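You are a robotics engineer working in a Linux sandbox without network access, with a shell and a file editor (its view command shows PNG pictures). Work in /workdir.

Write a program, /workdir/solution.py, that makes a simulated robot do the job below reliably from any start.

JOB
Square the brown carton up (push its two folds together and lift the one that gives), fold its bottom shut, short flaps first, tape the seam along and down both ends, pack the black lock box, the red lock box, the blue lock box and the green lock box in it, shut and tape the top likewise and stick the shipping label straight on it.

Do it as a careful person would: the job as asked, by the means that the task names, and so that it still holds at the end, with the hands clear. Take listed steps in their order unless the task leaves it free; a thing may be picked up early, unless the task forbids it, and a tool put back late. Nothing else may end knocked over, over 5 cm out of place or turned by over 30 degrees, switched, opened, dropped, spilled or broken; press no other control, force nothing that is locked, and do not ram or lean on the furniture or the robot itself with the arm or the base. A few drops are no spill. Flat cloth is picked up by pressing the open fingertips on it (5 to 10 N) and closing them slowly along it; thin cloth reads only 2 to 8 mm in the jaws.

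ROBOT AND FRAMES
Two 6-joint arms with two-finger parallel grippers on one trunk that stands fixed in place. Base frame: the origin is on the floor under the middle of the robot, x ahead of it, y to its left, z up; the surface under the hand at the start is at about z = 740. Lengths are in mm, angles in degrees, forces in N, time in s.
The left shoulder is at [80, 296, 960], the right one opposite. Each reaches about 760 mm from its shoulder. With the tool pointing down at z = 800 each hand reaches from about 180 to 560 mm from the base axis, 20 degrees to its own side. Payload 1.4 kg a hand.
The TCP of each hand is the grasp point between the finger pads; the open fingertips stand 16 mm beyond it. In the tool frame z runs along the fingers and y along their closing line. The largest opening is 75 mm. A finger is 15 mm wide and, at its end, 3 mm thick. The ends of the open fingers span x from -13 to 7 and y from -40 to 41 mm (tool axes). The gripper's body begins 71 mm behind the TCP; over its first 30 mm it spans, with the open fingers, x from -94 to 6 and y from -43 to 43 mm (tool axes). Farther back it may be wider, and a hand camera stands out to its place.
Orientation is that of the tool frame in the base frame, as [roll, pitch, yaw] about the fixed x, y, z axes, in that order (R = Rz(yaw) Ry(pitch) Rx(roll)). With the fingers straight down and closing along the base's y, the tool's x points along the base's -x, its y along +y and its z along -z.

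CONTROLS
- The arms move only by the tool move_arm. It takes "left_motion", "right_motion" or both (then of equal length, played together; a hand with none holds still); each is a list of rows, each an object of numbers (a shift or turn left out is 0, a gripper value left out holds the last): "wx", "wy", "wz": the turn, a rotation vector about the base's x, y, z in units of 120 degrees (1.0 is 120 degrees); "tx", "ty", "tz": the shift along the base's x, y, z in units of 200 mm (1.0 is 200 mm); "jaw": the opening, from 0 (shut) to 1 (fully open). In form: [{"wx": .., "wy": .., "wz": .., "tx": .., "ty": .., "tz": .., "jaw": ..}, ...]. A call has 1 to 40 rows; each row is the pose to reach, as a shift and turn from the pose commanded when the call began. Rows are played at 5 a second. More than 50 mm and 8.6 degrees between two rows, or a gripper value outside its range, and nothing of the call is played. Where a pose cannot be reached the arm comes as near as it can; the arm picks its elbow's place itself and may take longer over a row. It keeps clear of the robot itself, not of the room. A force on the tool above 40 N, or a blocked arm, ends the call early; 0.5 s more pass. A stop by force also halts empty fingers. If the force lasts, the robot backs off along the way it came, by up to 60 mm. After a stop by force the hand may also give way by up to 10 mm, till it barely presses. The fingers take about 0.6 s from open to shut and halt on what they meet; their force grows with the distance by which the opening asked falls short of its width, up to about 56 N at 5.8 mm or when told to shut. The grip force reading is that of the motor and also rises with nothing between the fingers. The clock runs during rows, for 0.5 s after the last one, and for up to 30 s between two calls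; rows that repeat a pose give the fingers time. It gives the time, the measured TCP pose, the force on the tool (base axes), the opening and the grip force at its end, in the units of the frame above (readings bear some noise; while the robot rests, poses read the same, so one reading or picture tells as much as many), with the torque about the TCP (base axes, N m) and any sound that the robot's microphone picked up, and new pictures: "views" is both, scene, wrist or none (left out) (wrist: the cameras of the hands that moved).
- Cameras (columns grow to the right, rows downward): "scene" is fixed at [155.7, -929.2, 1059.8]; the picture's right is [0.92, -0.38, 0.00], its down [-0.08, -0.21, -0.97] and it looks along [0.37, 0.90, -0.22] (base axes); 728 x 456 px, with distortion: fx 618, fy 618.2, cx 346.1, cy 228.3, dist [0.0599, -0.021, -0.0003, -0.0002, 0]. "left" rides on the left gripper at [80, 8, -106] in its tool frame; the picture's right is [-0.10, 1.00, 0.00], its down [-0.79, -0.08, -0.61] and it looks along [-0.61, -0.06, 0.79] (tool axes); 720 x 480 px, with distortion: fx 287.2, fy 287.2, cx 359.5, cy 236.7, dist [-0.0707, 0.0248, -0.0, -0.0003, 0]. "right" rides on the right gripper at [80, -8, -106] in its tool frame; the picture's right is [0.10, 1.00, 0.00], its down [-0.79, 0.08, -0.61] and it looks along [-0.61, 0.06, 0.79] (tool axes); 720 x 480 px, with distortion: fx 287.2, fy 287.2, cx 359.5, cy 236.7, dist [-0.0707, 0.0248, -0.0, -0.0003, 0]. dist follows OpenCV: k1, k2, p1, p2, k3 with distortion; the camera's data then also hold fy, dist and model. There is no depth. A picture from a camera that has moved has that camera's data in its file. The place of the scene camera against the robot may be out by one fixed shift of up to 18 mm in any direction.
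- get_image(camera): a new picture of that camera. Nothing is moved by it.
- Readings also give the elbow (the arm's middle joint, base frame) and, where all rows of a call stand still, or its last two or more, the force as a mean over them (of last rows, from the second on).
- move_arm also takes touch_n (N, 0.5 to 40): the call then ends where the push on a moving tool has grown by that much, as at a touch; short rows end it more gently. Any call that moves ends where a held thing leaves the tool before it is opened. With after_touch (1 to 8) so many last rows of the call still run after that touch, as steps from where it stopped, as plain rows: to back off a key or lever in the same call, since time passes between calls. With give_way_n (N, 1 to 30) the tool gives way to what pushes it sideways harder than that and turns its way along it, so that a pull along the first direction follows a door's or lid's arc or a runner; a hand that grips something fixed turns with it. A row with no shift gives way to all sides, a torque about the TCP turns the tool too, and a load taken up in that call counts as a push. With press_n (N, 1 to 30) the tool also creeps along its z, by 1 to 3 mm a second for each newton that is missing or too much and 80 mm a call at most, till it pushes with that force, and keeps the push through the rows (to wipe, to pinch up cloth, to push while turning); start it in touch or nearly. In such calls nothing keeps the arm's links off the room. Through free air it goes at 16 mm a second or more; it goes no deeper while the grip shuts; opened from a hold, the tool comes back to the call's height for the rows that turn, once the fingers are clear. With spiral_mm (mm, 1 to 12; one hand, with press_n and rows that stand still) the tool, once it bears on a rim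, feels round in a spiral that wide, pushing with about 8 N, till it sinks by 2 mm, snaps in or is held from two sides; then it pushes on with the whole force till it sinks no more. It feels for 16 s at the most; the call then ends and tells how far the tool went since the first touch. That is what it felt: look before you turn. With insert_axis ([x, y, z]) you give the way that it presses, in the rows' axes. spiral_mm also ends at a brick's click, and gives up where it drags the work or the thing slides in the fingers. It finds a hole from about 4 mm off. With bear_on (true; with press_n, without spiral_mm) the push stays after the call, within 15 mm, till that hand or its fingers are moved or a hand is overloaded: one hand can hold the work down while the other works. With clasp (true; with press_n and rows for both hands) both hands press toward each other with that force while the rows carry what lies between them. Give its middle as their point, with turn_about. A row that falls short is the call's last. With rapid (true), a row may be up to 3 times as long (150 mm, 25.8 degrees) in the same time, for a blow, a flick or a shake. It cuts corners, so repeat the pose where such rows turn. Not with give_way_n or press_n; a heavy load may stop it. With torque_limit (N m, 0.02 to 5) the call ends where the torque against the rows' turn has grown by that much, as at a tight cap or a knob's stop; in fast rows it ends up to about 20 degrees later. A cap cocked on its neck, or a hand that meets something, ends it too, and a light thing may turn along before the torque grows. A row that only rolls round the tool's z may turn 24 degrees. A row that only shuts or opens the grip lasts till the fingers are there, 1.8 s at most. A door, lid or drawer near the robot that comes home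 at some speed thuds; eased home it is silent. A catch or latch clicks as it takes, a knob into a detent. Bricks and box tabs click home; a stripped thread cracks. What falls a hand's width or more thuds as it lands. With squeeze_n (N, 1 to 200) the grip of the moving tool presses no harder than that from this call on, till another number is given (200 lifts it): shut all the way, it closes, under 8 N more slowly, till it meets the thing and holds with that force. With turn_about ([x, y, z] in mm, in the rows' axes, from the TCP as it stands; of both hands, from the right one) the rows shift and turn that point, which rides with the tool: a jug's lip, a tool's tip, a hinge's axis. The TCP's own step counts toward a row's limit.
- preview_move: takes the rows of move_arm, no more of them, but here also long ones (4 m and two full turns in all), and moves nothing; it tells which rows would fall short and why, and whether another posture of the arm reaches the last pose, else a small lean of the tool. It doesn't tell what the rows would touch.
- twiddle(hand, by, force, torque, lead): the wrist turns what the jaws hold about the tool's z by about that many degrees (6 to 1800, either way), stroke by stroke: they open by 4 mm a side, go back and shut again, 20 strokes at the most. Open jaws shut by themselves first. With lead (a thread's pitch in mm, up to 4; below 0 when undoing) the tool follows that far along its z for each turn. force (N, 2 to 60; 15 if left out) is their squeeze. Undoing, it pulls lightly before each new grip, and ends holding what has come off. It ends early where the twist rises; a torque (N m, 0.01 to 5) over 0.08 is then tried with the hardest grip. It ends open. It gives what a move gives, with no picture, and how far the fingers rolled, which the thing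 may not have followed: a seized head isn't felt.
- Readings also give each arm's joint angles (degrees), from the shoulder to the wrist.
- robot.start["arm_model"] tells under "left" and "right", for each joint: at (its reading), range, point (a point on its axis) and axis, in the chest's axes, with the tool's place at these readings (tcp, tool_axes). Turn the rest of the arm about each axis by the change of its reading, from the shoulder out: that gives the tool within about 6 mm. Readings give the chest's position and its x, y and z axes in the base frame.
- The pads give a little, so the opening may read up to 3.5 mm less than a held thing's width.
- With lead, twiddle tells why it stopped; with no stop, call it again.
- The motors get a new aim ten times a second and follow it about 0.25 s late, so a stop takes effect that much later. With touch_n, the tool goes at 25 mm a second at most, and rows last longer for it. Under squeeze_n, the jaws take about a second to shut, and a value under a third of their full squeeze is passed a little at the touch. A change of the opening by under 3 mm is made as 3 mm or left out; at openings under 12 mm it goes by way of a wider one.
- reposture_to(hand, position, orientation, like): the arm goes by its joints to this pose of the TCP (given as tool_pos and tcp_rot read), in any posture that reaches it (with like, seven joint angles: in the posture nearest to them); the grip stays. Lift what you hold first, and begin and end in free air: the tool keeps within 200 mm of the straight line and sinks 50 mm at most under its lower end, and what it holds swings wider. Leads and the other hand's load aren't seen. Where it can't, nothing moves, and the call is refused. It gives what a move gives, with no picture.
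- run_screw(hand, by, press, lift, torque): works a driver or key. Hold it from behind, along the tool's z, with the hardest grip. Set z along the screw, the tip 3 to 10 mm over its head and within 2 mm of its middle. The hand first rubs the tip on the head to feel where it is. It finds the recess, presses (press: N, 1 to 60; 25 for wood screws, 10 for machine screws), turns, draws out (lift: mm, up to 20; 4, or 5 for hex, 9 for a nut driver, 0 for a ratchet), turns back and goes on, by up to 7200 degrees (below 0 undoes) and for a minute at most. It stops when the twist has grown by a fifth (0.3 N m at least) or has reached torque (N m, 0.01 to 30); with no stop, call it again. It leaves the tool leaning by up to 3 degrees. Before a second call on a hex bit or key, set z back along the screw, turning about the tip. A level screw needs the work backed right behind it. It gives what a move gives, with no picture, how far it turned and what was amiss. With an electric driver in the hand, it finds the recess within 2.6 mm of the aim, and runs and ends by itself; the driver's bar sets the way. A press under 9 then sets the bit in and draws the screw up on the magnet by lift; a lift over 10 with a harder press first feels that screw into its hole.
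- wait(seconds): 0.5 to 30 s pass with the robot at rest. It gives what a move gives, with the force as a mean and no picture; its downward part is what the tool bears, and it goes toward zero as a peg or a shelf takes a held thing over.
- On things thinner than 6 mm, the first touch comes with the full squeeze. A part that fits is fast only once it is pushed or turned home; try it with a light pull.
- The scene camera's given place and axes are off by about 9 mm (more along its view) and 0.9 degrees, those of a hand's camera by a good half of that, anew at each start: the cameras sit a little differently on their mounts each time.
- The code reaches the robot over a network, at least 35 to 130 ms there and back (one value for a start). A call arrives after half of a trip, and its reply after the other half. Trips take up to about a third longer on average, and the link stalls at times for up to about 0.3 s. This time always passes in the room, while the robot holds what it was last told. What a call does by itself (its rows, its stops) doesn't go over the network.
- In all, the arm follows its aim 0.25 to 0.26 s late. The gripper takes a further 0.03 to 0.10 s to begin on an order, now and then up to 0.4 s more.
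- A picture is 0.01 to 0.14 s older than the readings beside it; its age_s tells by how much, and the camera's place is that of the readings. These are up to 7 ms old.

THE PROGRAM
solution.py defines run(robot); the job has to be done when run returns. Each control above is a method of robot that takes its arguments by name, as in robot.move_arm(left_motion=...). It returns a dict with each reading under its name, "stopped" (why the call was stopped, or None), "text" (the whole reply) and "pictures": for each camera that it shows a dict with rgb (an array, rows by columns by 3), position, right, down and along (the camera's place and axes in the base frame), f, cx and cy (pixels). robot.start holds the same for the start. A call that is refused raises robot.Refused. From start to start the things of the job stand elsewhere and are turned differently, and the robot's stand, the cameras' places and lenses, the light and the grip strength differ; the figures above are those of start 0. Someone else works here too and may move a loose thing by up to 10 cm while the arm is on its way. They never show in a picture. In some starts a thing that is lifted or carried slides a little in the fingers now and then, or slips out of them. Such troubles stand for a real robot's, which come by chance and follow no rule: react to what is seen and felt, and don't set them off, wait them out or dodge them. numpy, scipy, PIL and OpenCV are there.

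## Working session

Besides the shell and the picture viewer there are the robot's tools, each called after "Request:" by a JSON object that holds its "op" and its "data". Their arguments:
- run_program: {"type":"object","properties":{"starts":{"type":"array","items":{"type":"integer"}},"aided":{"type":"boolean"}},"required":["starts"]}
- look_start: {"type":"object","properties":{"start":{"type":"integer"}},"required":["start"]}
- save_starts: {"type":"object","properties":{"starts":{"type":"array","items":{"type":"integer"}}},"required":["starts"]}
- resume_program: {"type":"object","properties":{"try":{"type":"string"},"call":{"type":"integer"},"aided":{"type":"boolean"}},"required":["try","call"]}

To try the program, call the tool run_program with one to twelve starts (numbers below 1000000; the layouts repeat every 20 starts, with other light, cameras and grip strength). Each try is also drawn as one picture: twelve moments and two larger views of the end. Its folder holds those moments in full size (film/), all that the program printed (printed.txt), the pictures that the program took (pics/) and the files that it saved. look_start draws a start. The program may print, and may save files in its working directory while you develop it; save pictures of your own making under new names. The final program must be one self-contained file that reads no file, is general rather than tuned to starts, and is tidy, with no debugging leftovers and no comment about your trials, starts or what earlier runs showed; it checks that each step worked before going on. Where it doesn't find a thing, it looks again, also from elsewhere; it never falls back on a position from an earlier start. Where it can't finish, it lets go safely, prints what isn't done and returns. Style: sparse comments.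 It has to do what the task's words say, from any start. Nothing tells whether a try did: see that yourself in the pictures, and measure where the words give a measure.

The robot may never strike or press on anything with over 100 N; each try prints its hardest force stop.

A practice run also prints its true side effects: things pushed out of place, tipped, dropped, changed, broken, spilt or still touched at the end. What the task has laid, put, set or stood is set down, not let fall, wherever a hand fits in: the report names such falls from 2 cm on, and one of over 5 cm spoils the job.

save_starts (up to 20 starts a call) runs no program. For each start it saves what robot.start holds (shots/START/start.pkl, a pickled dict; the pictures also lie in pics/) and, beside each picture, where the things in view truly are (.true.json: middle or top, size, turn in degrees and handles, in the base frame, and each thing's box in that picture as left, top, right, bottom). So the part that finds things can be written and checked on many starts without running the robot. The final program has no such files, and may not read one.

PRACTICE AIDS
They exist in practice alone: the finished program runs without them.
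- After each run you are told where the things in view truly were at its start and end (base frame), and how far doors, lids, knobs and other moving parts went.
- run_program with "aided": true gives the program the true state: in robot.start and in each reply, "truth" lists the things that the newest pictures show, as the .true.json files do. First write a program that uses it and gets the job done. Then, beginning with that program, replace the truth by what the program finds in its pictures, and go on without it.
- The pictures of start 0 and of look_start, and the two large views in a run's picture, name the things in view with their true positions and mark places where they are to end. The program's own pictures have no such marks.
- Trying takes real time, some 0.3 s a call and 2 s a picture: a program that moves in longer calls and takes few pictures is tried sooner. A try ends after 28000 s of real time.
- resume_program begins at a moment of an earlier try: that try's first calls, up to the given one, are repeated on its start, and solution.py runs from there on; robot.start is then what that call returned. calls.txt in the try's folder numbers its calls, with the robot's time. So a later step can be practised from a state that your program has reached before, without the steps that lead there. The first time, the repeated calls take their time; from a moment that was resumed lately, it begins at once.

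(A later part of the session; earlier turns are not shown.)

```bash
cd /workdir/dev; cat space.py find.py boxes.py
```

```text
def finger_balls(width):
    rows = ((14, 2, 4.5, -4), (7, 2.5, 4, -11), (0, 3, 3.5, -17), (-10, 4.5, 2, -26), (-21, 6, .5, -35), (-39, 10, -3, -58), (-56, 12, -5, -88))
    return np.array([[x, s * (width / 2 + r), z, r] for z, r, a, b in rows for x in np.linspace(a, b, int((a - b) / (r + 9)) + 2) for s in (1, -1)])


def hand_balls(hand, width):
    """Spheres (x, y, z, radius) that cover the gripper and its camera, in the tool frame."""
    rail = [[x, y, -76, 11] for x in np.linspace(-84, -4, 5) for y in (-33, -11, 11, 33)]
    motor = [[-44, 0, z, 30] for z in (-112, -138, -166)] + [[-84, 0, -96, 14]]
    camera = [[x, 4 * SIDE[hand], -118, 7] for x in (-5, 15, 35, 55)] + [[88, 8 * SIDE[hand], -116, 21]]
    return np.r_[finger_balls(width), rail, motor, camera]


LINK_BALLS = ((1, [[0, 0, z, 42] for z in (70, 135, 200, 264)]), (2, [[x, 0, 63, 41] for x in (50, 100, 150, 200, 240)]),
              (3, [[0, 0, 0, 42], [30, 0, 35, 39], [58, 0, 63, 39], [74, 0, 35, 30], [74, 0, 75, 30]]))


def balls(hand, T, on_tool):
    frames = chain(hand, ik(hand, T)[0])[:6] + [T]
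    parts = [(frames[link][..., None, :, :], np.array(b, float)) for link, b in LINK_BALLS + ((6, on_tool),)]
    return np.concatenate([apply(F, b[:, :3]) for F, b in parts], -2), np.concatenate([b[:, 3] for F, b in parts])


def guarded(P, r):
    """The robot's own guard takes the links to be thicker than they are."""
    return P, r + 18 * (np.arange(len(r)) < 14)


def block(T, lo, hi):
    lo, hi = np.array(lo, float), np.array(hi, float)
    return T @ pose((lo + hi) / 2), (hi - lo) / 2


def block_gap(P, r, frame, half):
    d = np.abs(apply(inv(frame), P)) - half
    return (norm(np.maximum(d, 0), axis=-1) + np.minimum(d.max(-1), 0) - r).min(-1)


def ball_gap(P, r, Q, s):
    d = (P * P).sum(-1)[..., None] + (Q * Q).sum(-1)[..., None, :] - 2 * P @ Q.swapaxes(-1, -2)
    return (np.sqrt(np.maximum(d, 0)) - r[:, None] - s).min((-1, -2))


FURNITURE = {'table': block(pose(), [-500, -1500, 0], [1500, 1500, TABLE]),
             'platform': block(pose(), [-200, -420, 0], [163, 420, 912]),
             'trunk': block(pose(), [-200, -200, 900], [30, 200, 1500]),
             'left foot': block(pose([60, 300, 900]), [-55, -55, 0], [55, 55, 100]),
             'right foot': block(pose([60, -300, 900]), [-55, -55, 0], [55, 55, 100])}


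LONG, WIDE, TALL, FLAP, CARD = 223., 153., 91., 75., 3.5
SIDES = (0, 90, 180, 270)


def carton_pose(x, y, yaw, height=None):
    """The middle of the carton's walls, z toward the end that is worked on: standing, or (no height) lying with that end toward the robot."""
    if height is None:
        return pose([x, y, TABLE + (WIDE + CARD) / 2], turn(Z, yaw) @ turn(Y, -90))
    return pose([x, y, TABLE + height], turn(Z, yaw))


def flap_pose(side, angle):
    """A flap's frame in the carton's: origin on its crease, z toward its edge, x outward. Side is the wall's bearing."""
    across, up = (WIDE / 2, TALL / 2) if side % 180 == 0 else (LONG / 2, TALL / 2 - CARD)
    return pose(R=turn(Z, side)) @ pose([across, 0, up], turn(-Y, angle))


def outline(below):
    return np.transpose(combinations([-WIDE / 2 - 2, WIDE / 2 + 2], [-LONG / 2 - 2, LONG / 2 + 2], [-TALL / 2 - below, TALL / 2 + FLAP]))


def carton_blocks(K, flaps, below):
    blocks = {'carton inside': block(K, [-WIDE / 2, -LONG / 2, -TALL / 2 - below], [WIDE / 2, LONG / 2, TALL / 2])}
    for side, angle in zip(SIDES, flaps):
        half = (LONG if side % 180 == 0 else WIDE) / 2
        blocks[f'carton wall {side}'] = block(K @ flap_pose(side, 0), [-2, -half, -TALL - below], [2, half, 0])
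        blocks[f'carton flap {side:03}'] = block(K @ flap_pose(side, angle), [-2, 2 - half, 0], [2, half - 2, FLAP])
    return blocks


def carton_shape(lying, below, shut=False):
    """Values: x, y, yaw, how far the walls are out of square, and the angles of the four flaps."""
    def faces(p):
        c, s = np.cos(np.radians(p[3])), np.sin(np.radians(p[3]))
        out = []
        for side, angle in zip(SIDES, p[4:]):
            half, F = (LONG if side % 180 == 0 else WIDE) / 2, flap_pose(side, 0)
            low = F[2, 3] + TALL / 2 + below - CARD * (side % 180 > 0 and below == FLAP)
            out += [apply(F, rectangle(-low, 0, -half - 1.5, half + 1.5, CARD / 2)[:, ::-1]),
                    apply(flap_pose(side, angle), rectangle(0, FLAP, 2 - half, half - 2, CARD / 2 * shut)[:, ::-1])]
        K = shifted(carton_pose(*p[:3]), (c - 1) * WIDE / 2 * Z) if lying else carton_pose(*p[:3], TALL / 2 + below)
        return apply(K, np.array(out) @ np.array([[c, s, 0], Y, Z]))
    return Shape(faces, [like_card], 12, [30, 30, 15, 15 if lying else 3 if below == FLAP else .5] + [2 if shut else 12] * 4)


LOOKS = ((330, 330, 1010, 0, 12, 0, 0), (300, 400, 1000, 40, 15, 0, 0), (330, 300, 980, -50, 20, 0, 0), (400, 330, 950, -75, 40, 0, 0),
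         (380, 200, 930, -17, 5, 0, 100), (430, 200, 980, -20, 30, -25, 0), (500, 100, 940, -24, 45, 0, 90), (380, 60, 960, -30, 20, 10, 0),
         (320, 120, 1030, -10, 30, 0, 0), (420, 120, 960, 35, 25, 0, 0), (370, 40, 920, -40, 5, 0, -100), (480, 40, 940, -32, 45, 0, -90),
         (330, 240, 920, 0, 25, -30, 0), (370, 440, 990, 25, 5, 0, 0), (190, 530, 1020, 55, 2, 0, 0))
BOX = np.array([95., 56., 36.])
COLOURS = ('black', 'red', 'blue', 'green')


class Seeing(Body):
    """Knows where the things are, and looks for them."""

    def seen(self):
        views = [self.view(h) for h in HANDS if h in self.reply.get('pictures', {})]
        for view in views:
            view.hide_balls(*self.other(view.hand).balls(self.other(view.hand).now))
        return views

    def sweep(self, looks):
        views = []
        for i in range(len(looks)):
            goals = {}
            for h, k in (('right', i), ('left', (i + len(looks) // 2) % len(looks))):
                x, y, z, yaw, tilt, side, roll = looks[k]
                s = SIDE[h]
                T = pose([60, 300 * s, 0], turn(Z, -s * np.arange(0, 81, 4))) @ pose([x - 60, (y - 300) * s, z], facing(yaw * s, tilt, side * s, roll * s))
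                goals[h] = T[np.argmax(block_gap(*self.arms[h].balls(T, 0), *self.blocks['wall']) > 5)]
            self.travel(**goals, hold=2, jaw={h: 0 for h in HANDS}, views='wrist')
            views += self.seen()
        return views

    def survey(self):
        """Pictures of the table from many sides, which also tell how the arms truly stand."""
        self.blocks['unknown'] = block(pose(), [-500, -900, 0], [900, 900, TABLE + 110])
        self.blocks['wall'] = block(pose(), [-500, 410, 0], [1500, 900, 2000])
        views = self.seen()
        for looks in (LOOKS, np.add(LOOKS, [-25, 10, -10, 8, 5, 0, 0])[::2]):
            views += self.sweep(looks)
            missing = self.take_stock(views) if calibrate(views, self.arms) else ['table']
            if not missing:
                del self.blocks['unknown']
                self.find_gun()
                self.home = self.gun
                return views
        raise Failed('not found: ' + ', '.join(missing))

    def take_stock(self, views):
        def found(shape, z, middle, span, turns, least, count=1):
            plan = Plan(views, TABLE + z)
            fits = [shape.fit([plan], p) for p in shape.search([plan], np.array(middle, float), span, turns, count)]
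            return [p for p, share, length in sorted(fits, key=lambda f: f[2]) if share > least], plan

        self.top = table_outline(Plan(views, TABLE, 3.))
        corners = cv2.approxPolyDP(self.top, 15, True)[:, 0].astype(float)
        for a, b in zip(corners, np.roll(corners, -1, 0)):
            if norm(b - a) > 200 and abs(wrap(bearing(b - a) - 160)) < 45:
                self.blocks['wall'] = block(place([*a, bearing(b - a)]), [-1500, -500, 0], [1500, -8, 2000])
        self.boxes, self.label, self.flat, self.gun = {}, None, None, None
        for p in found(LABEL_TOP, 75, [540, 80, -90], (320, 400), np.arange(-90, 90, 7.5), .85, 2)[0]:
            self.put_label(place(p))
        places, plan = found(BOX_TOP, 36, [480, 60, 0], (340, 420), np.arange(0, 180, 7.5), .85, 8)
        for p in places:
            if self.label is None or norm(p[:2] - self.label[:2, 3]) > 75:
                self.put_box(box_colour([plan], place(p)), place(p))
        for p in found(FLAT_CARTON, 10, [420, -80, 0], 240, np.arange(-90, 90, 5), .65)[0]:
            self.put_flat(place(p))
        for p in found(GUN, 52, [350, -400, 0], (350, 300), np.arange(-90, 90, 6), .4, 2)[0]:
            self.put_gun(place(p))
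        some = [v for v in views if v.hand == 'right'][::2]
        p, share, length = LEAFLET.fit(views, LEAFLET.search(some, np.array([680, -320, -110.]), (250, 330), np.arange(-60, 61, 6))[0])
        if share > .4:
            self.blocks['leaflet'] = block(place(p) @ pose(-98 * Y, turn(X, -30)), [-212, 0, -5], [212, 150, 302])
            self.leaflet = place(p)
        things = {'label': self.label, 'carton': self.flat, 'tape gun': self.gun, **{c + ' box': self.boxes.get(c) for c in COLOURS}}
        return [name for name, F in things.items() if F is None]

    def on_table(self, P):
        """How far inside the table's edge these points lie."""
        corners = self.top[:, 0].astype(float)
        inward = unit(np.roll(corners, -1, 0) - corners) @ [[0, 1], [-1, 0]]
        return (P[..., :2] @ inward.T - (corners * inward).sum(1)).min(-1)

    def watch(self, target, hands=HANDS, far=330., rise=55., swing=0., skip=(), **options):
        """Pictures of a point, each from as near to the wanted distance and direction as there is room."""
        azimuth, height, roll, out = combinations(np.arange(-60, 61, 15), np.arange(35, 86, 10), np.arange(-60, 61, 20), [.7, .85, 1, 1.2])
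        line, goals, before = turn(-Y, 17) @ Z, {}, {h: self.arms[h].q for h in hands}
        try:
            for h in hands:
                arm, toward = self.arms[h], bearing(target - [60, 300 * SIDE[h], 0])
                R = facing(toward + azimuth, 73 - height) @ turn(line, roll)
                T = pose(target, R) @ pose(-far * out[:, None] * line - [80, 8 * SIDE[h], -106])
                bonus = -np.abs(height - rise) / 3 - np.abs(azimuth - swing * SIDE[h]) / 8 - np.abs(roll) / 10 - 20 * np.abs(out - 1)
                found = self.ranked(h, T[:, None], skip, None, bonus, False, 40, 40)
                if found:
                    goals[h] = T[found[0][1]]
                    arm.q = arm.joints(goals[h])
        finally:
            for h in hands:
                self.arms[h].q = before[h]
        if not goals:
            return []
        self.travel(**goals, skip=skip, hold=2, views='wrist', **options)
        return self.seen()

    def find(self, name, target, spot, views=(), hands=HANDS, far=330., **options):
        """What spot makes of the given pictures or, failing that, of new ones from several sides."""
        for look in (None, (far, 55, 0), (far + 70, 70, 30), (far + 100, 45, -30)):
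            views = self.watch(target, hands, *look, **options) if look else views
            found = spot(views) if views else None
            if found is not None:
                return found
        raise Failed(f'the {name} cannot be found')

    def find_flat(self, views=()):
        """Like the other finders: true where the thing is still near the place that it was known at."""
        C, spot = self.flat, lambda views: FLAT_CARTON.spot(views, placing(self.flat), (.65, 450))
        self.put_flat(place(self.find('flat carton', apply(C, -75 * Y), spot, views, far=380.)))
        return near(C, self.flat, 12, 4)

    def find_box(self, colour, views=(), hands=HANDS):
        B = self.boxes[colour]
        spot = lambda views: BOX_TOP.spot(views, placing(B), (.8, 130), 130, np.arange(-90, 90, 7.5), lambda p: box_colour(views, place(p)) == colour)
        self.put_box(colour, place(self.find(colour + ' box', apply(B, 36 * Z), spot, views, hands)))
        return near(B, self.boxes[colour], 12, 8)

    def find_gun(self, views=()):
        F = self.gun
        if not (views and GUN.stays(views, placing(F))):
            spot = lambda views: GUN.spot(views, placing(F), (.65, 300), turns=np.arange(-120, 121, 6))
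            self.put_gun(place(self.find('tape gun', apply(F, [-30, 0, 40]), spot, (), ('right',), 300.)))
        return near(F, self.gun, 10, 5)

    def find_carton(self, views=(), hands=HANDS, **options):
        K, shut = self.carton, min(self.flaps.values()) > 80
        lying = K[2, 2] < .5
        guess = [*K[:2, 3], bearing(K[:3, 1]) - 90, self.shear, *self.flaps.values()]
        shape = self.shape = carton_shape(lying, self.below, shut)
        if not (views and shape.stays(views, guess)):
            p = self.find('carton', K[:3, 3], lambda views: shape.spot(views, guess, (.55, 400)), (), hands, 380., **options)
            self.shear = p[3]
            self.put_carton(carton_pose(*p[:3], None if lying else TALL / 2 + self.below), p[4:], self.below)
        return near(K, self.carton, 10, 4)

    def arrive(self, goals, find, **options):
        """Travels to the goals and looks from there whether the thing to be handled is still in its place."""
        self.travel(**goals, hold=2, views='wrist', **options)
        if not find(self.seen()):
            return False
        away = {h: T for h, T in goals.items() if not near(self.arms[h].goal, T, 5, 5)}
        if away:
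            self.travel(**away, **options)
        return True

    def put_box(self, colour, B):
        self.boxes[colour] = B
        self.blocks[colour] = block(B, [-BOX[0] / 2, -BOX[1] / 2, 0], BOX * [.5, .5, 1])

    def put_gun(self, F):
        self.gun = F
        self.blocks['gun roll'] = block(F, [-19, -47, 0], [89, 61, 58])
        self.blocks['gun handle'] = block(F, [-153, -31, 0], [0, -7, 48])
        self.blocks['gun head'] = block(F, [60, -64, 0], [154, -20, 58])

    def put_label(self, F):
        self.label = F
        self.blocks['feeder'] = block(F, [-60, -33, 0], [60, 86, 75])
        self.blocks['label'] = block(F, [-38, -57, 72], [38, 57, 76])

    def put_flat(self, C):
        self.flat = C
        self.blocks['carton'] = block(C, [-122, -262, 0], [122, 112, 13])

    def put_carton(self, K, flaps=(0, 0, 0, 0), below=FLAP):
        self.carton, self.flaps, self.below = K, dict(zip(SIDES, flaps)), below
        self.blocks.pop('carton', None)
        self.blocks.update(carton_blocks(K, flaps, below))


BOX_BALLS = np.array([[x, y, 18, 18] for x in (-30, 0, 30) for y in (-10, 10)] +
                     [[x, y, z, 5] for x in (-43, 0, 43) for y in (-23.5, 23.5) for z in (5, 31)])


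def box_grip(lean, offset, way_round=0, depth=17):
    """The tool in a box's frame, its fingers on the long sides."""
    lean, offset, way_round, depth = np.broadcast_arrays(lean, offset, way_round, depth)
    return pose(R=turn(Z, way_round)) @ tip_at(np.stack([offset, 0 * offset, BOX[2] - depth], -1), turn(-Y, lean) @ axes(-Z, x=X))


def over(T):
    """Short ways down to these tool poses."""
    return np.stack([shifted(T @ pose(-35 * Z), 25 * Z), shifted(T, 24 * Z), T], -3)


def askew(side):
    return pose(18 * Z, turn(X, side)) @ pose(-18 * Z)


class Boxes(Seeing):
    """Finds room on the table and moves the lock boxes."""

    def room_for(self, F, lo, hi, skip):
        """How far a footprint at the places F stays from the other things."""
        P = apply(F[..., None, :, :], ring(rectangle(lo[0], hi[0], lo[1], hi[1], 12), 10))
        return np.min([block_gap(P, 0, *b) for name, b in self.blocks.items() if not name.startswith(('table', *skip))], 0)

    def box_gap(self, B, blocks):
        P = apply(B[..., None, :, :], BOX_BALLS[:, :3])
        return np.min([block_gap(P, BOX_BALLS[:, 3], *b) for b in blocks], 0)

    def choose_work_place(self):
        """Where the carton is to stand, and what has to stay free for it."""
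        x, y, yaw = combinations([410, 425, 440], np.arange(-165, -84, 10), [39])
        F = pose(np.c_[x, y, 0 * x + TABLE], turn(Z, yaw))
        skip = ('carton', 'platform', *COLOURS)
        room = np.minimum(self.room_for(F, [-90, -120], [155, 120], skip), 50) + np.minimum(self.room_for(F, [-30, -200], [30, 0], (*skip, 'gun')), 50)
        edge = self.on_table(apply(F[:, None], rectangle(-90, 90, -115, 115))).min(1)
        self.work = F[np.argmax(room + np.minimum(edge, 20) * 3 - np.hypot(x - 425, y + 135) / 3)]
        self.zone = block(self.work, [-95, -125, 0], [155, 125, 36])
        print('work', placing(self.work), room.max(), edge.max())
        self.make_room([self.zone])

    def make_room(self, blocks):
        for colour in sorted(set(COLOURS) & set(self.blocks), key=lambda c: self.box_gap(self.boxes[c], blocks)):
            if self.box_gap(self.boxes[colour], blocks) < 5:
                self.move_box(colour, self.free_places(colour, blocks))

    def free_places(self, colour, avoid=(), grip=None):
        """Places for a box on the table, best first; with a grip, those at which the right hand can take it so."""
        x, y, yaw = combinations(np.arange(235, 690, 25), np.arange(-385, 400, 25), np.arange(0, 360 if grip is not None else 180, 20))
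        B = pose(np.c_[x, y, 0 * x + TABLE], turn(Z, yaw))
        room = self.box_gap(B, [self.zone, *avoid] + [b for name, b in self.blocks.items() if name not in ('table', colour)])
        sides = self.box_gap(B[:, None] @ pose([[0, 30, 0], [0, -30, 0]]), [b for name, b in self.blocks.items() if name not in ('table', colour)]).min(1)
        usable = (room > 18) & (sides > 0) & (self.on_table(B[:, :3, 3]) > 60)
        B, bonus = B[usable], np.minimum(room, 50)[usable] / 10
        if grip is None:
            handy = [np.abs(norm(B[:, :2, 3] - [60, 300 * SIDE[h]], axis=1) - 380) / 40 + np.abs(B[:, 1, 3] - 150) / 60 - bonus for h in HANDS]
            return B[np.transpose([np.argsort(cost)[:160:4] for cost in handy]).ravel()]
        return B[[i for score, i in self.ranked('right', over(B @ grip), (colour, 'table'), 75, bonus)[:120:2]]]

    def hold_box(self, h, grip):
        self.grip = grip
        self.arms[h].held = np.c_[apply(inv(grip), BOX_BALLS[:, :3]), BOX_BALLS[:, 3]]

    def take_box(self, h, colour, grip, side=0):
        """False where the box is no longer where it was, or is missed."""
        arm, above = self.arms[h], over(self.boxes[colour] @ askew(side) @ grip)[0]
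        if not self.arrive({h: above}, lambda views: self.find_box(colour, views), jaw={h: 75}):
            return False
        way = over(self.boxes[colour] @ askew(side) @ grip)
        self.go(**{h: way[1:]}, speed=60, hold=1)
        self.stay(h, jaw={h: 0}, hold=4, squeeze_n=20)
        if not 51 < arm.width < 59:
            self.stay(h, jaw={h: 75}, hold=2)
            self.go(**{h: way[1::-1]}, speed=70)
            return False
        del self.blocks[colour]
        self.hold_box(h, grip)
        self.go(**{h: way[1::-1]}, speed=70, hold=1, views='wrist')
        return self.check_box(h, colour)

    def check_box(self, h, colour):
        """Looks how the box sits in the fingers. False where it has left them."""
        arm = self.arms[h]
        B = arm.now @ inv(self.grip)
        if arm.width < 45:
            arm.held = np.zeros((0, 4))
            self.put_box(colour, place(placing(B)))
            self.find_box(colour)
            return False
        seen, share, length = BOX_TOP.carried(self.seen()[0], B, [10, 1.5, 5, 1.5, 6, 1.5], [[x, 0, z, 0, 0, 0] for x in (0, -8, 8) for z in (0, -6)])
        print('   in hand', colour, (inv(B) @ seen)[:3, 3], rotvec((inv(B) @ seen)[:3, :3]), round(share, 2), round(length))
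        if share > .8 and length > 100:
            self.hold_box(h, inv(seen) @ arm.now)
        self.show_box(h, colour)
        return True

    def plan_move(self, colour, places):
        lean, offset, way_round, side = combinations(np.arange(-60, 61, 10), [-20, 0, 20], [0, 180], [-24, -16, -8, 0, 8, 16, 24])
        grips = box_grip(lean, offset, way_round, 20)
        ease = -np.abs(side) - np.abs(lean) / 15 - np.abs(offset) / 10
        options = []
        for h in HANDS:
            found = self.ranked(h, over(self.boxes[colour] @ askew(side) @ grips), (colour, 'table'), 75, ease, most=8)
            if not found or not len(places):
                continue
            score, i = np.array(found[:40]).T
            k, j = combinations(np.arange(len(i)), np.arange(2 * len(places)))
            i, goals = i.astype(int)[k], places[j // 2] @ pose(R=turn(Z, 180. * (j % 2)))
            options += [(s, h, grips[i[n]], side[i[n]], goals[n])
                        for s, n in self.ranked(h, over(goals @ grips[i]), (colour, 'table'), 70, score[k] - j / 24, count=20)[:1]]
        if not options:
            raise Failed(f'no way to move the {colour} box')
        return max(options, key=lambda o: o[0])

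    def move_box(self, colour, places):
        """Sets a box down at one of these places, the earlier the better."""
        for attempt in range(5):
            score, h, grip, side, goal = self.plan_move(colour, places)
            print('move', colour, h, score, side, placing(goal))
            self.park(self.other(h).hand)
            if not self.take_box(h, colour, grip, side):
                continue
            self.travel(**{h: over(goal @ grip)[0]}, views='wrist')
            if not self.check_box(h, colour):
                continue
            way = over(goal @ self.grip)
            self.go(**{h: way[1:]}, speed=50, hold=1)
            self.stay(h, jaw={h: 75}, hold=2)
            self.arms[h].held = np.zeros((0, 4))
            self.put_box(colour, goal)
            self.go(**{h: way[1::-1]}, speed=80, hold=1, views='wrist')
            return self.find_box(colour, self.seen())
        raise Failed(f'the {colour} box cannot be taken')
```

```bash
cd /workdir/dev; cat job.py gun.py
```

```text
FLAT_PLACE = np.array([465., -90, 0])


class Job(Boxes):
    def on_wall(self, angle, x, R):
        """The fingertips under the fold that rises, in the flat carton's frame."""
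        angle = np.asarray(angle, float)
        c, s = np.cos(np.radians(angle)), np.sin(np.radians(angle))
        r, out = np.interp(angle, [0, 45, 90, 110], [154.5, 149, 142, 138]), np.interp(angle, [0, 6, 45, 90], [1, 6, 7, 6])
        p = np.stack([0 * c, -109.5 - r * c - out * s, 4 + r * s - out * c], -1)
        return tip_at(p + x * X, turn(X, np.interp(angle, [20, 90], [0, 10])) @ R)

    def plan_square(self, C):
        """A way for the left fingertips in between the layers and a place for the right ones, in the carton's frame."""
        tilt, side, roll, y = combinations([28, 36, 45], np.arange(-50, 31, 10), [90, -90], [10, 40, 70, 95])
        way = np.array([[-135, 0, 40], [-135, 0, 6], [-116, 0, 6], [-114, 0, 3]]) + y[:, None, None] * Y
        pins = tip_at(way, facing(0, tilt, side, roll)[:, None])
        borne = np.flatnonzero(self.on_table(apply(C, way[:, -1])) > 8)
        bonus = 4 * (roll > 0) - tilt / 10 - np.abs(side + 15) / 8 - np.abs(y - 40) / 30
        left = self.ranked('left', C @ pins[borne], ('carton', 'table'), 0, bonus[borne], count=40)
        tilt, side, yaw, x = combinations([-10, 0, 10, 20, 30, 40], [3, 10], [-30, -15, 0, 15, 30], [-30, -15, 0, 15, 30])
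        R = facing(yaw, tilt, side)
        arcs = self.on_wall([0, 10, 30, 60, 90, 115, 135], x[:, None, None], R[:, None])
        arcs[:, 0, 1, 3] -= 6
        right = self.ranked('right', C @ arcs, ('carton', 'table'), 0, -np.abs(yaw) / 6 - np.abs(tilt - 10) / 12 - np.abs(x + 15) / 20, count=40)
        score, i, j = self.pair({'left': C @ pins[borne][:, [3] * 7], 'right': C @ arcs}, {'left': left, 'right': right})
        print('square', placing(C), left[:1], right[:1], score)
        return (pins[borne[i]], x[j], R[j]) if score > 18 and self.plan_stand(carton_pose(*placing(C) - [6, 0, 0])) else None

    def flat_place(self):
        """A place to which the flat carton can be drawn and where there is room to square it up."""
        C, outline = self.flat, ([-122, -261], [122, 110], ('carton', 'platform'))
        moves = np.transpose(combinations(np.arange(-100, 221, 20), np.arange(-100, 161, 20), np.arange(-40, 41, 10)))
        goals = pose(apply(C, -75 * Y) + moves * [1, 1, 0], turn(Z, moves[:, 2]) @ C[:3, :3]) @ pose(75 * Y)
        room = self.room_for(goals, *outline)
        cost = norm(moves * [1, 1, 3], axis=1) / 2 + norm((np.array([placing(G) for G in goals]) - FLAT_PLACE) * [1, .7, 2.5], axis=1) - 3 * np.minimum(room, 25)
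        usable = (room > 8) & (goals[:, 0, 3] > 430) & (self.on_table(apply(goals, [-122, 40, 0])) > 20)
        least = min(self.room_for(C, *outline) - 2, 8)
        free = (G for G in goals[usable][np.argsort(cost[usable])[:200]] if self.room_for(blend(C, G, np.linspace(0, 1, 8)), *outline).min() > least)
        return next((G for G, attempt in zip(free, range(8)) if self.plan_square(G)), None)

    def slide_flat(self):
        """Moves boxes that are in the way; then fingertips pressed on the flat carton draw it to a better place."""
        zone = block(place(FLAT_PLACE), [-150, -261, 0], [122, 110, 36])
        order, blocks = sorted(COLOURS, key=lambda c: self.box_gap(self.boxes[c], [zone])), self.blocks
        for count in range(5):
            self.blocks = {name: b for name, b in blocks.items() if name not in order[:count]}
            G, self.blocks = self.flat_place(), blocks
            if G is not None:
                break
        else:
            raise Failed('no room to square the carton up')
        print('clear', order[:count])
        for colour in order[:count]:
            self.move_box(colour, self.free_places(colour, [block(G, [-190, -270, 0], [130, 150, 36])]))
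        self.find_flat()
        C = self.flat
        tilt, way_round, x, y = combinations(np.arange(-20, 31, 10), [0, 30, -30, 60, -60, 90, -90], [-25, 0, 25, 50], [-110, -75, -40])
        holds = tip_at(np.c_[x, y, 0 * x + 8], facing(0, tilt, 0, way_round))
        ways = shifted(blend(C, G, [0, 0, .5, 1, 1]) @ holds[:, None], np.array([50, 0, 0, 0, 50])[:, None] * Z)
        found = [(score, h, i) for h in HANDS for score, i in self.ranked(h, ways, ('carton', 'table'), 70, -np.abs(tilt) / 5 - np.hypot(x, y + 75) / 15, False, count=20)]
        if not found:
            raise Failed('the flat carton is out of reach')
        score, h, i = max(found)
        print('slide', placing(G), h, score, tilt[i], way_round[i], x[i], y[i])
        self.travel(**{h: ways[i, 0]}, jaw={h: 70})
        self.go(**{h: shifted(ways[i, 1], 3 * Z)}, speed=60)
        self.go(**{h: ways[i, 1]}, rows=4, push={h: -8 * Z})
        along = unit(ways[i, 3, :3, 3] - ways[i, 1, :3, 3] + 1e-6)
        self.stay(h, push={h: 2 * along - 8 * Z})
        self.go(**{h: ways[i, 2:4]}, speed=40, spin=15, hold=1)
        self.state(self.arms[h].exerted())
        self.stay(h, push={h: 0 * Z})
        self.go(**{h: ways[i, 4]})
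        self.put_flat(G)

    def square(self):
        """Holds the lower layer down and lifts the far fold, over the upright until the walls stay square."""
        for attempt in range(5):
            plan, C = self.plan_square(self.flat), self.flat
            if plan is None:
                self.slide_flat()
                self.find_flat()
                continue
            pin, x, R = plan
            goals = {'left': C @ shifted(pin[0], 40 * Z), 'right': C @ shifted(self.on_wall(0, x, R), [0, -6, 90])}
            if self.arrive(goals, self.find_flat, jaw={h: 0 for h in HANDS}):
                break
        else:
            raise Failed('the flat carton does not stay where it can be squared up')
        C = self.flat
        pin, at = C @ pin, lambda *angles: C @ self.on_wall(angles, x, R)
        start = shifted(at(0)[0], -6 * C[:3, 1])
        self.go(left=pin[:2], speed=60)
        self.go(left=pin[2], speed=25)
        self.go(left=pin[3], speed=5, push={'left': -12 * Z})
        self.go(right=start, speed=60)
        self.go(right=at(0), speed=10, push={'right': 4 * unit((pin[3] - start)[:3, 3] * [1, 1, 0])})
        self.go(right=at(6, 12, 20, 30), speed=35)
        self.go(right=at(40, 50, 60), speed=60, push={'right': C[:3, 1]}, views='wrist')
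        self.state()
        top, low, shape = 138, 60, carton_shape(True, FLAP)
        for attempt in range(5):
            self.go(right=at(*np.linspace(low, top, 8)[1:]), speed=110, hold=25, push={'right': -Z})
            self.state()
            self.go(left=self.left.goal, right=at(*np.linspace(top, low, 8)[1:]), speed=70, hold=2, push={'right': 0 * Z}, views='wrist')
            views = self.seen()
            fits = [shape.fit(views, [*placing(C @ pose(WIDE / 2 * np.sin(np.radians(s)) * Y)), s, 0, 0, 0, 0]) for s in range(-28, 21, 8)]
            p, share, length = max(fits, key=lambda f: f[1] * f[2])
            print('walls', p, share, length, self.wall_angle())
            if p[3] > -3:
                break
            top = min(top - p[3] * .5, 145)
        self.go(left=shifted(pin[3], -70 * pin[3, :3, 2]), right=shifted(self.right.goal, 40 * Z), push={'left': 0 * Z})
        self.shear = p[3]
        self.put_carton(carton_pose(*p[:3]))
        self.find_carton()

    def on_flap(self, side, angles, along, R, r=62.):
        """Tool poses with the shut fingertips on the outside of a flap."""
        F = self.carton @ flap_pose(side, np.asarray(angles, float))
        return tip_at(apply(F, np.stack(np.broadcast_arrays(6., along, r), -1)), R, [-1.5, 0, 12])

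    def plan_stand(self, K, below=FLAP, sag=4.):
        """The carton's way from lying to standing at the work place, the hand for it and that hand's way."""
        goal, t = carton_pose(*placing(self.work), TALL / 2 + below), np.linspace(0, 1, 9)[1:]
        start = bearing(K[:3, 1]) - 90
        y, swing, roll, off = combinations([-50, -25, 0, 25, 50], [-55, -45, -30, -15, 0, 15, 30, 45, 55], [90, -90], [0, -10, -20])
        path = pose(blend(K, goal, t)[:, :3, 3], turn(Z, start + np.interp(t, [.2, 1], [0, wrap(bearing(goal[:3, 0]) - start, 180)])) @ turn(Y, 90 * t - 90))
        path = shifted(path, (TABLE + np.interp(t, [.3, .6], [0, 15]) - apply(path[:, None], outline(below))[..., 2].min(-1))[:, None] * Z)
        end = pose(goal[:3, 3], path[-1:, :3, :3])
        grips = pose(y[:, None] * Y + 54 * Z, turn(X, swing) @ DOWN @ turn(Z, roll))
        first = K @ pose(flap_pose(0, 0)[:3, 3]) @ pose(54 * Z, turn(-Y, off)) @ pose(-54 * Z) @ grips
        carried = np.r_[path, end, end] @ flap_pose(0, np.r_[np.interp(t, [0, .4], [-12, -sag]), -sag, 0]) @ grips[:, None]
        ways = np.concatenate([(first @ pose(-55 * Z))[:, None], first[:, None], carried, carried[:, -1:] @ pose(-45 * Z)], 1)
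        flaps, found = [b for name, b in carton_blocks(K, (0, 0, 0, 0), below).items() if 'flap' in name], []
        for h in HANDS:
            free = np.flatnonzero(np.min([block_gap(*self.arms[h].balls(first, 30), *b) for b in flaps], 0) > 2)
            bonus = (off / 4 - np.abs(y) / 20 - np.abs(swing) / 20)[free]
            found += [(score, h, free[i]) for score, i in self.ranked(h, ways[free], ('carton', *COLOURS), 20, bonus, count=40)]
        score, h, i = max(found, default=(-99, None, 0))
        self.info = round(score, 1), y[i], swing[i], roll[i], off[i]
        return (path, h, ways[i]) if score > -3 else None

    def stand_up(self):
        """Takes the lying carton by its upper long flap, lets it swing under the hand and stands it at the work place."""
        for attempt in range(6):
            plan = self.plan_stand(self.carton, self.below)
            if plan is None:
                raise Failed('no way to stand the carton up')
            path, h, way = plan
            print('stand', h, self.info)
            swept = [block(K, *outline(self.below)[[0, -1]]) for K in path]
            print('   swept', {n[:8]: round(min(block_gap(apply(b[0], self.corners(b[1])), 0, *s) for s in swept)) for n, b in self.blocks.items() if n.startswith(('gun', 'feeder', *COLOURS))})
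            self.make_room(swept)
            self.park(self.other(h).hand)
            if not self.arrive({h: way[0]}, self.find_carton, jaw={h: 36}):
                continue
            self.go(**{h: way[1]}, speed=60)
            self.stay(h, jaw={h: 0}, hold=4, squeeze_n=25)
            if 1 < self.arms[h].width < 6:
                self.go(**{h: way[2:-3]}, speed=100, spin=30, hold=3)
                self.go(**{h: way[-3]}, speed=30)
                self.go(**{h: way[-2]}, spin=20, hold=2)
                self.state(self.arms[h].width)
                self.put_carton(carton_pose(*placing(self.work), TALL / 2 + self.below), below=self.below)
            self.stay(h, jaw={h: 36}, hold=3)
            self.go(**{h: self.arms[h].goal @ pose(-45 * Z)}, speed=80)
            self.find_carton()
            if self.carton[2, 2] > .5:
                return
        raise Failed('the carton does not stand up')

    def corners(self, half):
        return np.transpose(combinations(*[np.linspace(-a, a, 5) for a in half]))


ROLLER, GUN_MASS = np.array([148., -53.5, 30.]), .44
TAPE_DEPTH = 65
WORK_GRIP = pose([-47, -19, 24], facing(0, 25, 0, 180))
GUN_BALLS = np.array([[35 + 38 * np.cos(a), 7 + 38 * np.sin(a), z, 18] for a in np.arange(0, 6.2, .63) for z in (17, 43)] +
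                     [[x, -19, 29, 20] for x in (-135, -105, -75, -45)] +
                     [[x, y, z, 13] for x, y in ((148, -53.5), (126, -37), (104, -25)) for z in (13, 30, 47)])


def gun_on(S, along, up, lean):
    """The gun with its roller's axle at a place over the seam S, leaning forward from the upright."""
    along, up, lean = np.broadcast_arrays(along, up, np.asarray(lean, float))
    return S @ pose(np.stack([along, 0 * along, up], -1), turn(Y, lean) @ np.array([[0, -1, 0], [0, 0, 1], [-1, 0, 0.]])) @ pose(-ROLLER)


def gun_ways(F, grip):
    T = F @ grip
    return np.stack([T @ pose(-65 * Z), T, shifted(T, 35 * Z)], -3)


class GunJob(Job):
    def hold_gun(self, grip):
        self.grip, arm = grip, self.right
        arm.held = np.c_[apply(inv(grip), GUN_BALLS[:, :3]), GUN_BALLS[:, 3]]
        arm.load = (6, apply(inv(grip), [20, -8, 28]), GUN_MASS)
        arm.point = apply(inv(grip), ROLLER)

    def take_gun(self, grip):
        """False where the gun is no longer where it was, or is missed."""
        if not self.arrive({'right': gun_ways(self.gun, grip)[0]}, self.find_gun, jaw={'right': 50}):
            return False
        way = gun_ways(self.gun, grip)
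        self.go(right=way[1], speed=70, hold=1)
        self.stay('right', jaw={'right': 0}, hold=4, squeeze_n=200)
        if not 18 < self.right.width < 26:
            self.stay('right', jaw={'right': 50}, hold=2)
            self.go(right=way[0], speed=100)
            return False
        self.hold_gun(grip)
        self.blocks = {name: b for name, b in self.blocks.items() if not name.startswith('gun')}
        self.go(right=way[2], speed=60, hold=1, views='wrist')
        self.show_gun()
        return True

    def lay_gun(self, F):
        arm, way = self.right, gun_ways(F, self.grip)
        self.travel(right=way[2], views='wrist')
        self.show_gun()
        self.go(right=way[1], speed=40)
        arm.held, arm.load, arm.point = np.zeros((0, 4)), None, TIP
        self.stay('right', hold=1)
        self.stay('right', jaw={'right': 50}, hold=2)
        self.put_gun(F)
        self.go(right=way[0], speed=100)
        self.find_gun()

    def gun_places(self):
        """Places at which the gun is out of the way and can be taken for work, best first."""
        x, y, yaw = combinations(np.arange(100, 561, 20), np.arange(-680, -329, 20), np.arange(-60, 121, 10))
        F = pose(np.c_[x, y, 0 * x + TABLE], turn(Z, yaw))
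        P = apply(F[:, None], GUN_BALLS[::2, :3])
        room = np.min([block_gap(P, 18, *b) for name, b in {**self.blocks, 'zone': self.zone}.items() if not name.startswith(('gun', 'table'))], 0)
        usable = (room > 20) & (self.on_table(P[:, :10]).min(1) > 20) & (self.on_table(P).min(1) > -30)
        F, bonus = F[usable], np.minimum(room, 70)[usable] / 10 - norm(F[usable, :3, 3] - self.home[:3, 3], axis=1) / 60
        return F[[i for score, i in self.ranked('right', gun_ways(F, WORK_GRIP), ('gun', 'table'), 50, bonus)]]

    def move_gun(self, places):
        x, tilt, roll = np.transpose([(-70, 0, 0), (-66, 15, 0), (-64, 30, 0), (-47, 25, 180), (-47, 10, 180), (-47, -5, 180), (-50, -20, 180)])
        grips = pose(np.c_[x, 0 * x - 19, 0 * x + 24], facing(0, tilt, 0, roll))
        for attempt in range(4):
            found = np.reshape(self.ranked('right', gun_ways(self.gun, grips), ('gun', 'table'), 50, -np.abs(tilt) / 10), (-1, 2))
            k, j = combinations(np.arange(len(found)), np.arange(len(places)))
            score, i = found[k, 0], found[k, 1].astype(int)
            best = len(k) and self.ranked('right', gun_ways(places[j], grips[i]), ('gun', 'table'), 50, score - j / 10, count=20)
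            if not best:
                raise Failed('no way to move the tape gun')
            n = best[0][1]
            print('move gun', placing(places[j[n]]), x[i[n]], tilt[i[n]], roll[i[n]], best[0][0])
            if self.take_gun(grips[i[n]]):
                return self.lay_gun(places[j[n]])
        raise Failed('the tape gun cannot be taken')

    def ready_gun(self):
        """Turns the gun on the table where the hand cannot take it for work as it lies."""
        found = self.ranked('right', gun_ways(self.gun, WORK_GRIP)[None], ('gun', 'table'), 50)
        if not found or found[0][0] < 4:
            self.move_gun(self.gun_places())

    def fetch_gun(self):
        for attempt in range(4):
            self.ready_gun()
            if self.take_gun(WORK_GRIP):
                return
        raise Failed('the tape gun cannot be taken')

    def roll(self, s, z, lean, force, give=0., speed=35, **options):
        """One step of the gun's roller round the carton. Contact shifts the surface's place by up to give, the readings correct the drift."""
        S, force = self.seam, np.asarray(force, float)
        change = np.abs(force - self.right.push @ S[:3, :3]) @ [1, 0, .5]
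        self.go(left=self.left.goal, right=gun_on(S @ pose(self.bias + self.trim), s, z, lean) @ self.grip, speed=speed, spin=15, hold=1,
                rows=int(change), push={'right': S[:3, :3] @ force, 'left': -.45 * force[0] * S[:3, 0] - 18 * Z}, **options)
        err = apply(inv(S), self.right.tip) - [s, 0, z] - self.bias
        self.bias = np.clip(self.bias + np.clip(err, -give, give) * (force != 0), -10, 10)
        self.trim = np.clip(self.trim - .6 * err * (force == 0), -12, 12)
        self.state(self.count, s, z, round(lean), 'F', self.right.exerted() @ S[:3, :3], 'err', err, 'bias', self.bias, 'trim', self.trim)
        return 'snap' in str(self.reply.get('heard'))

    def steady(self, rights):
        """The left fingertips press the carton down beside the seam, clear of these poses of the right hand."""
        along, azimuth, tilt, roll = combinations([65, 80], np.arange(220, 330, 15), [30, 40, 50, 60], np.arange(0, 360, 30))
        T = tip_at(apply(self.seam, np.c_[along, 0 * along - 53, 0 * along]), facing(azimuth, tilt, 0, roll))
        ways = shifted(T[:, None], np.array([30, 0])[:, None] * Z)
        score, i = np.array(self.ranked('left', ways, ('carton inside', 'carton flap', 'carton wall'), 0, -tilt / 10, count=400)).T
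        i = i.astype(int)
        gap = np.min([self.arm_gap(T[i], right[None], (0, None)) for right in rights], 0)
        k = np.argmax(np.minimum(gap, 12) + score / 3)
        print('steady', gap[k], score[k], along[i[k]], azimuth[i[k]], tilt[i[k]], roll[i[k]])
        self.go(left=shifted(self.left.goal, 25 * Z), push={'left': 0 * Z}, speed=50)
        self.travel(left=ways[i[k], 0], jaw={'left': 0})
        self.go(left=shifted(T[i[k]], 2 * Z), speed=50)
        self.go(left=T[i[k]], speed=5, push={'left': -14 * Z})
        self.state(self.count, 'steady', self.left.exerted(), apply(inv(self.seam), self.left.tip))

    def tape(self):
        """Up one end, along the seam and down the other end, where leaning back brings the blade onto the tape."""
        self.seam = self.carton @ pose((TALL / 2 + 2) * Z, turn(Z, 90))
        self.bias, self.trim = np.zeros(3), np.zeros(3)
        self.travel(right=gun_on(self.seam, -160, -55, 0) @ self.grip)
        self.roll(-138, -TAPE_DEPTH, 0, 0 * X)
        self.roll(-127, -TAPE_DEPTH, 0, 1.5 * X, 8)
        for z, give in ((-TAPE_DEPTH, 3), (-45, 1), (-25, 1), (-4, 0)):
            self.roll(-125, z, 0, 5.5 * X, give)
        self.roll(-126, -2, 1, 0 * X)
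        self.roll(-122, 19, 2, 0 * X)
        self.roll(-100, 19, 4, 0 * X)
        self.roll(-98, 13, 5, -2 * Z, 8)
        stops = np.array([-98, -75, -50, -35, -20, 10, 40, 70, 96])
        leans = np.interp(stops, [-100, -20, 100], [5, 10, 39])
        gaps = self.arm_gap(self.left.goal[None], gun_on(self.seam, stops, 12, leans) @ self.grip)
        print('gaps', gaps)
        for k, (s, lean) in enumerate(zip(stops, leans)):
            if k == np.clip(np.argmax(gaps < 8), 3, 5):
                self.steady(gun_on(self.seam, [60, 105, 130, 125, 125, 128.], [12, 12, 12, -20, -62, -62.], [30, 40, 44, 47, 47, 36]) @ self.grip)
            self.roll(s, 12, lean, -6 * Z, 2)
        self.roll(108, 17, 42, 0 * X)
        self.roll(133, 14, 44, 0 * X)
        self.bias[0] = 0
        self.roll(135, -8, 46, 0 * X)
        self.roll(126, -8, 47, -1.5 * X, 8)
        for z in (-8, -25, -45, -TAPE_DEPTH):
            self.roll(125, z, 47, -6 * X, 2)
        for s, lean in ((125, 41), (126, 36), (128, 31)):
            if self.roll(s, -TAPE_DEPTH, lean, -5 * X):
                break
        self.roll(135, -TAPE_DEPTH, lean, 0 * X)
        self.go(right=gun_on(self.seam, [160, 160], [-55, 40], [38, 25]) @ self.grip)
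        self.go(left=self.above('left', 30), push={'left': 0 * Z}, speed=60)
```

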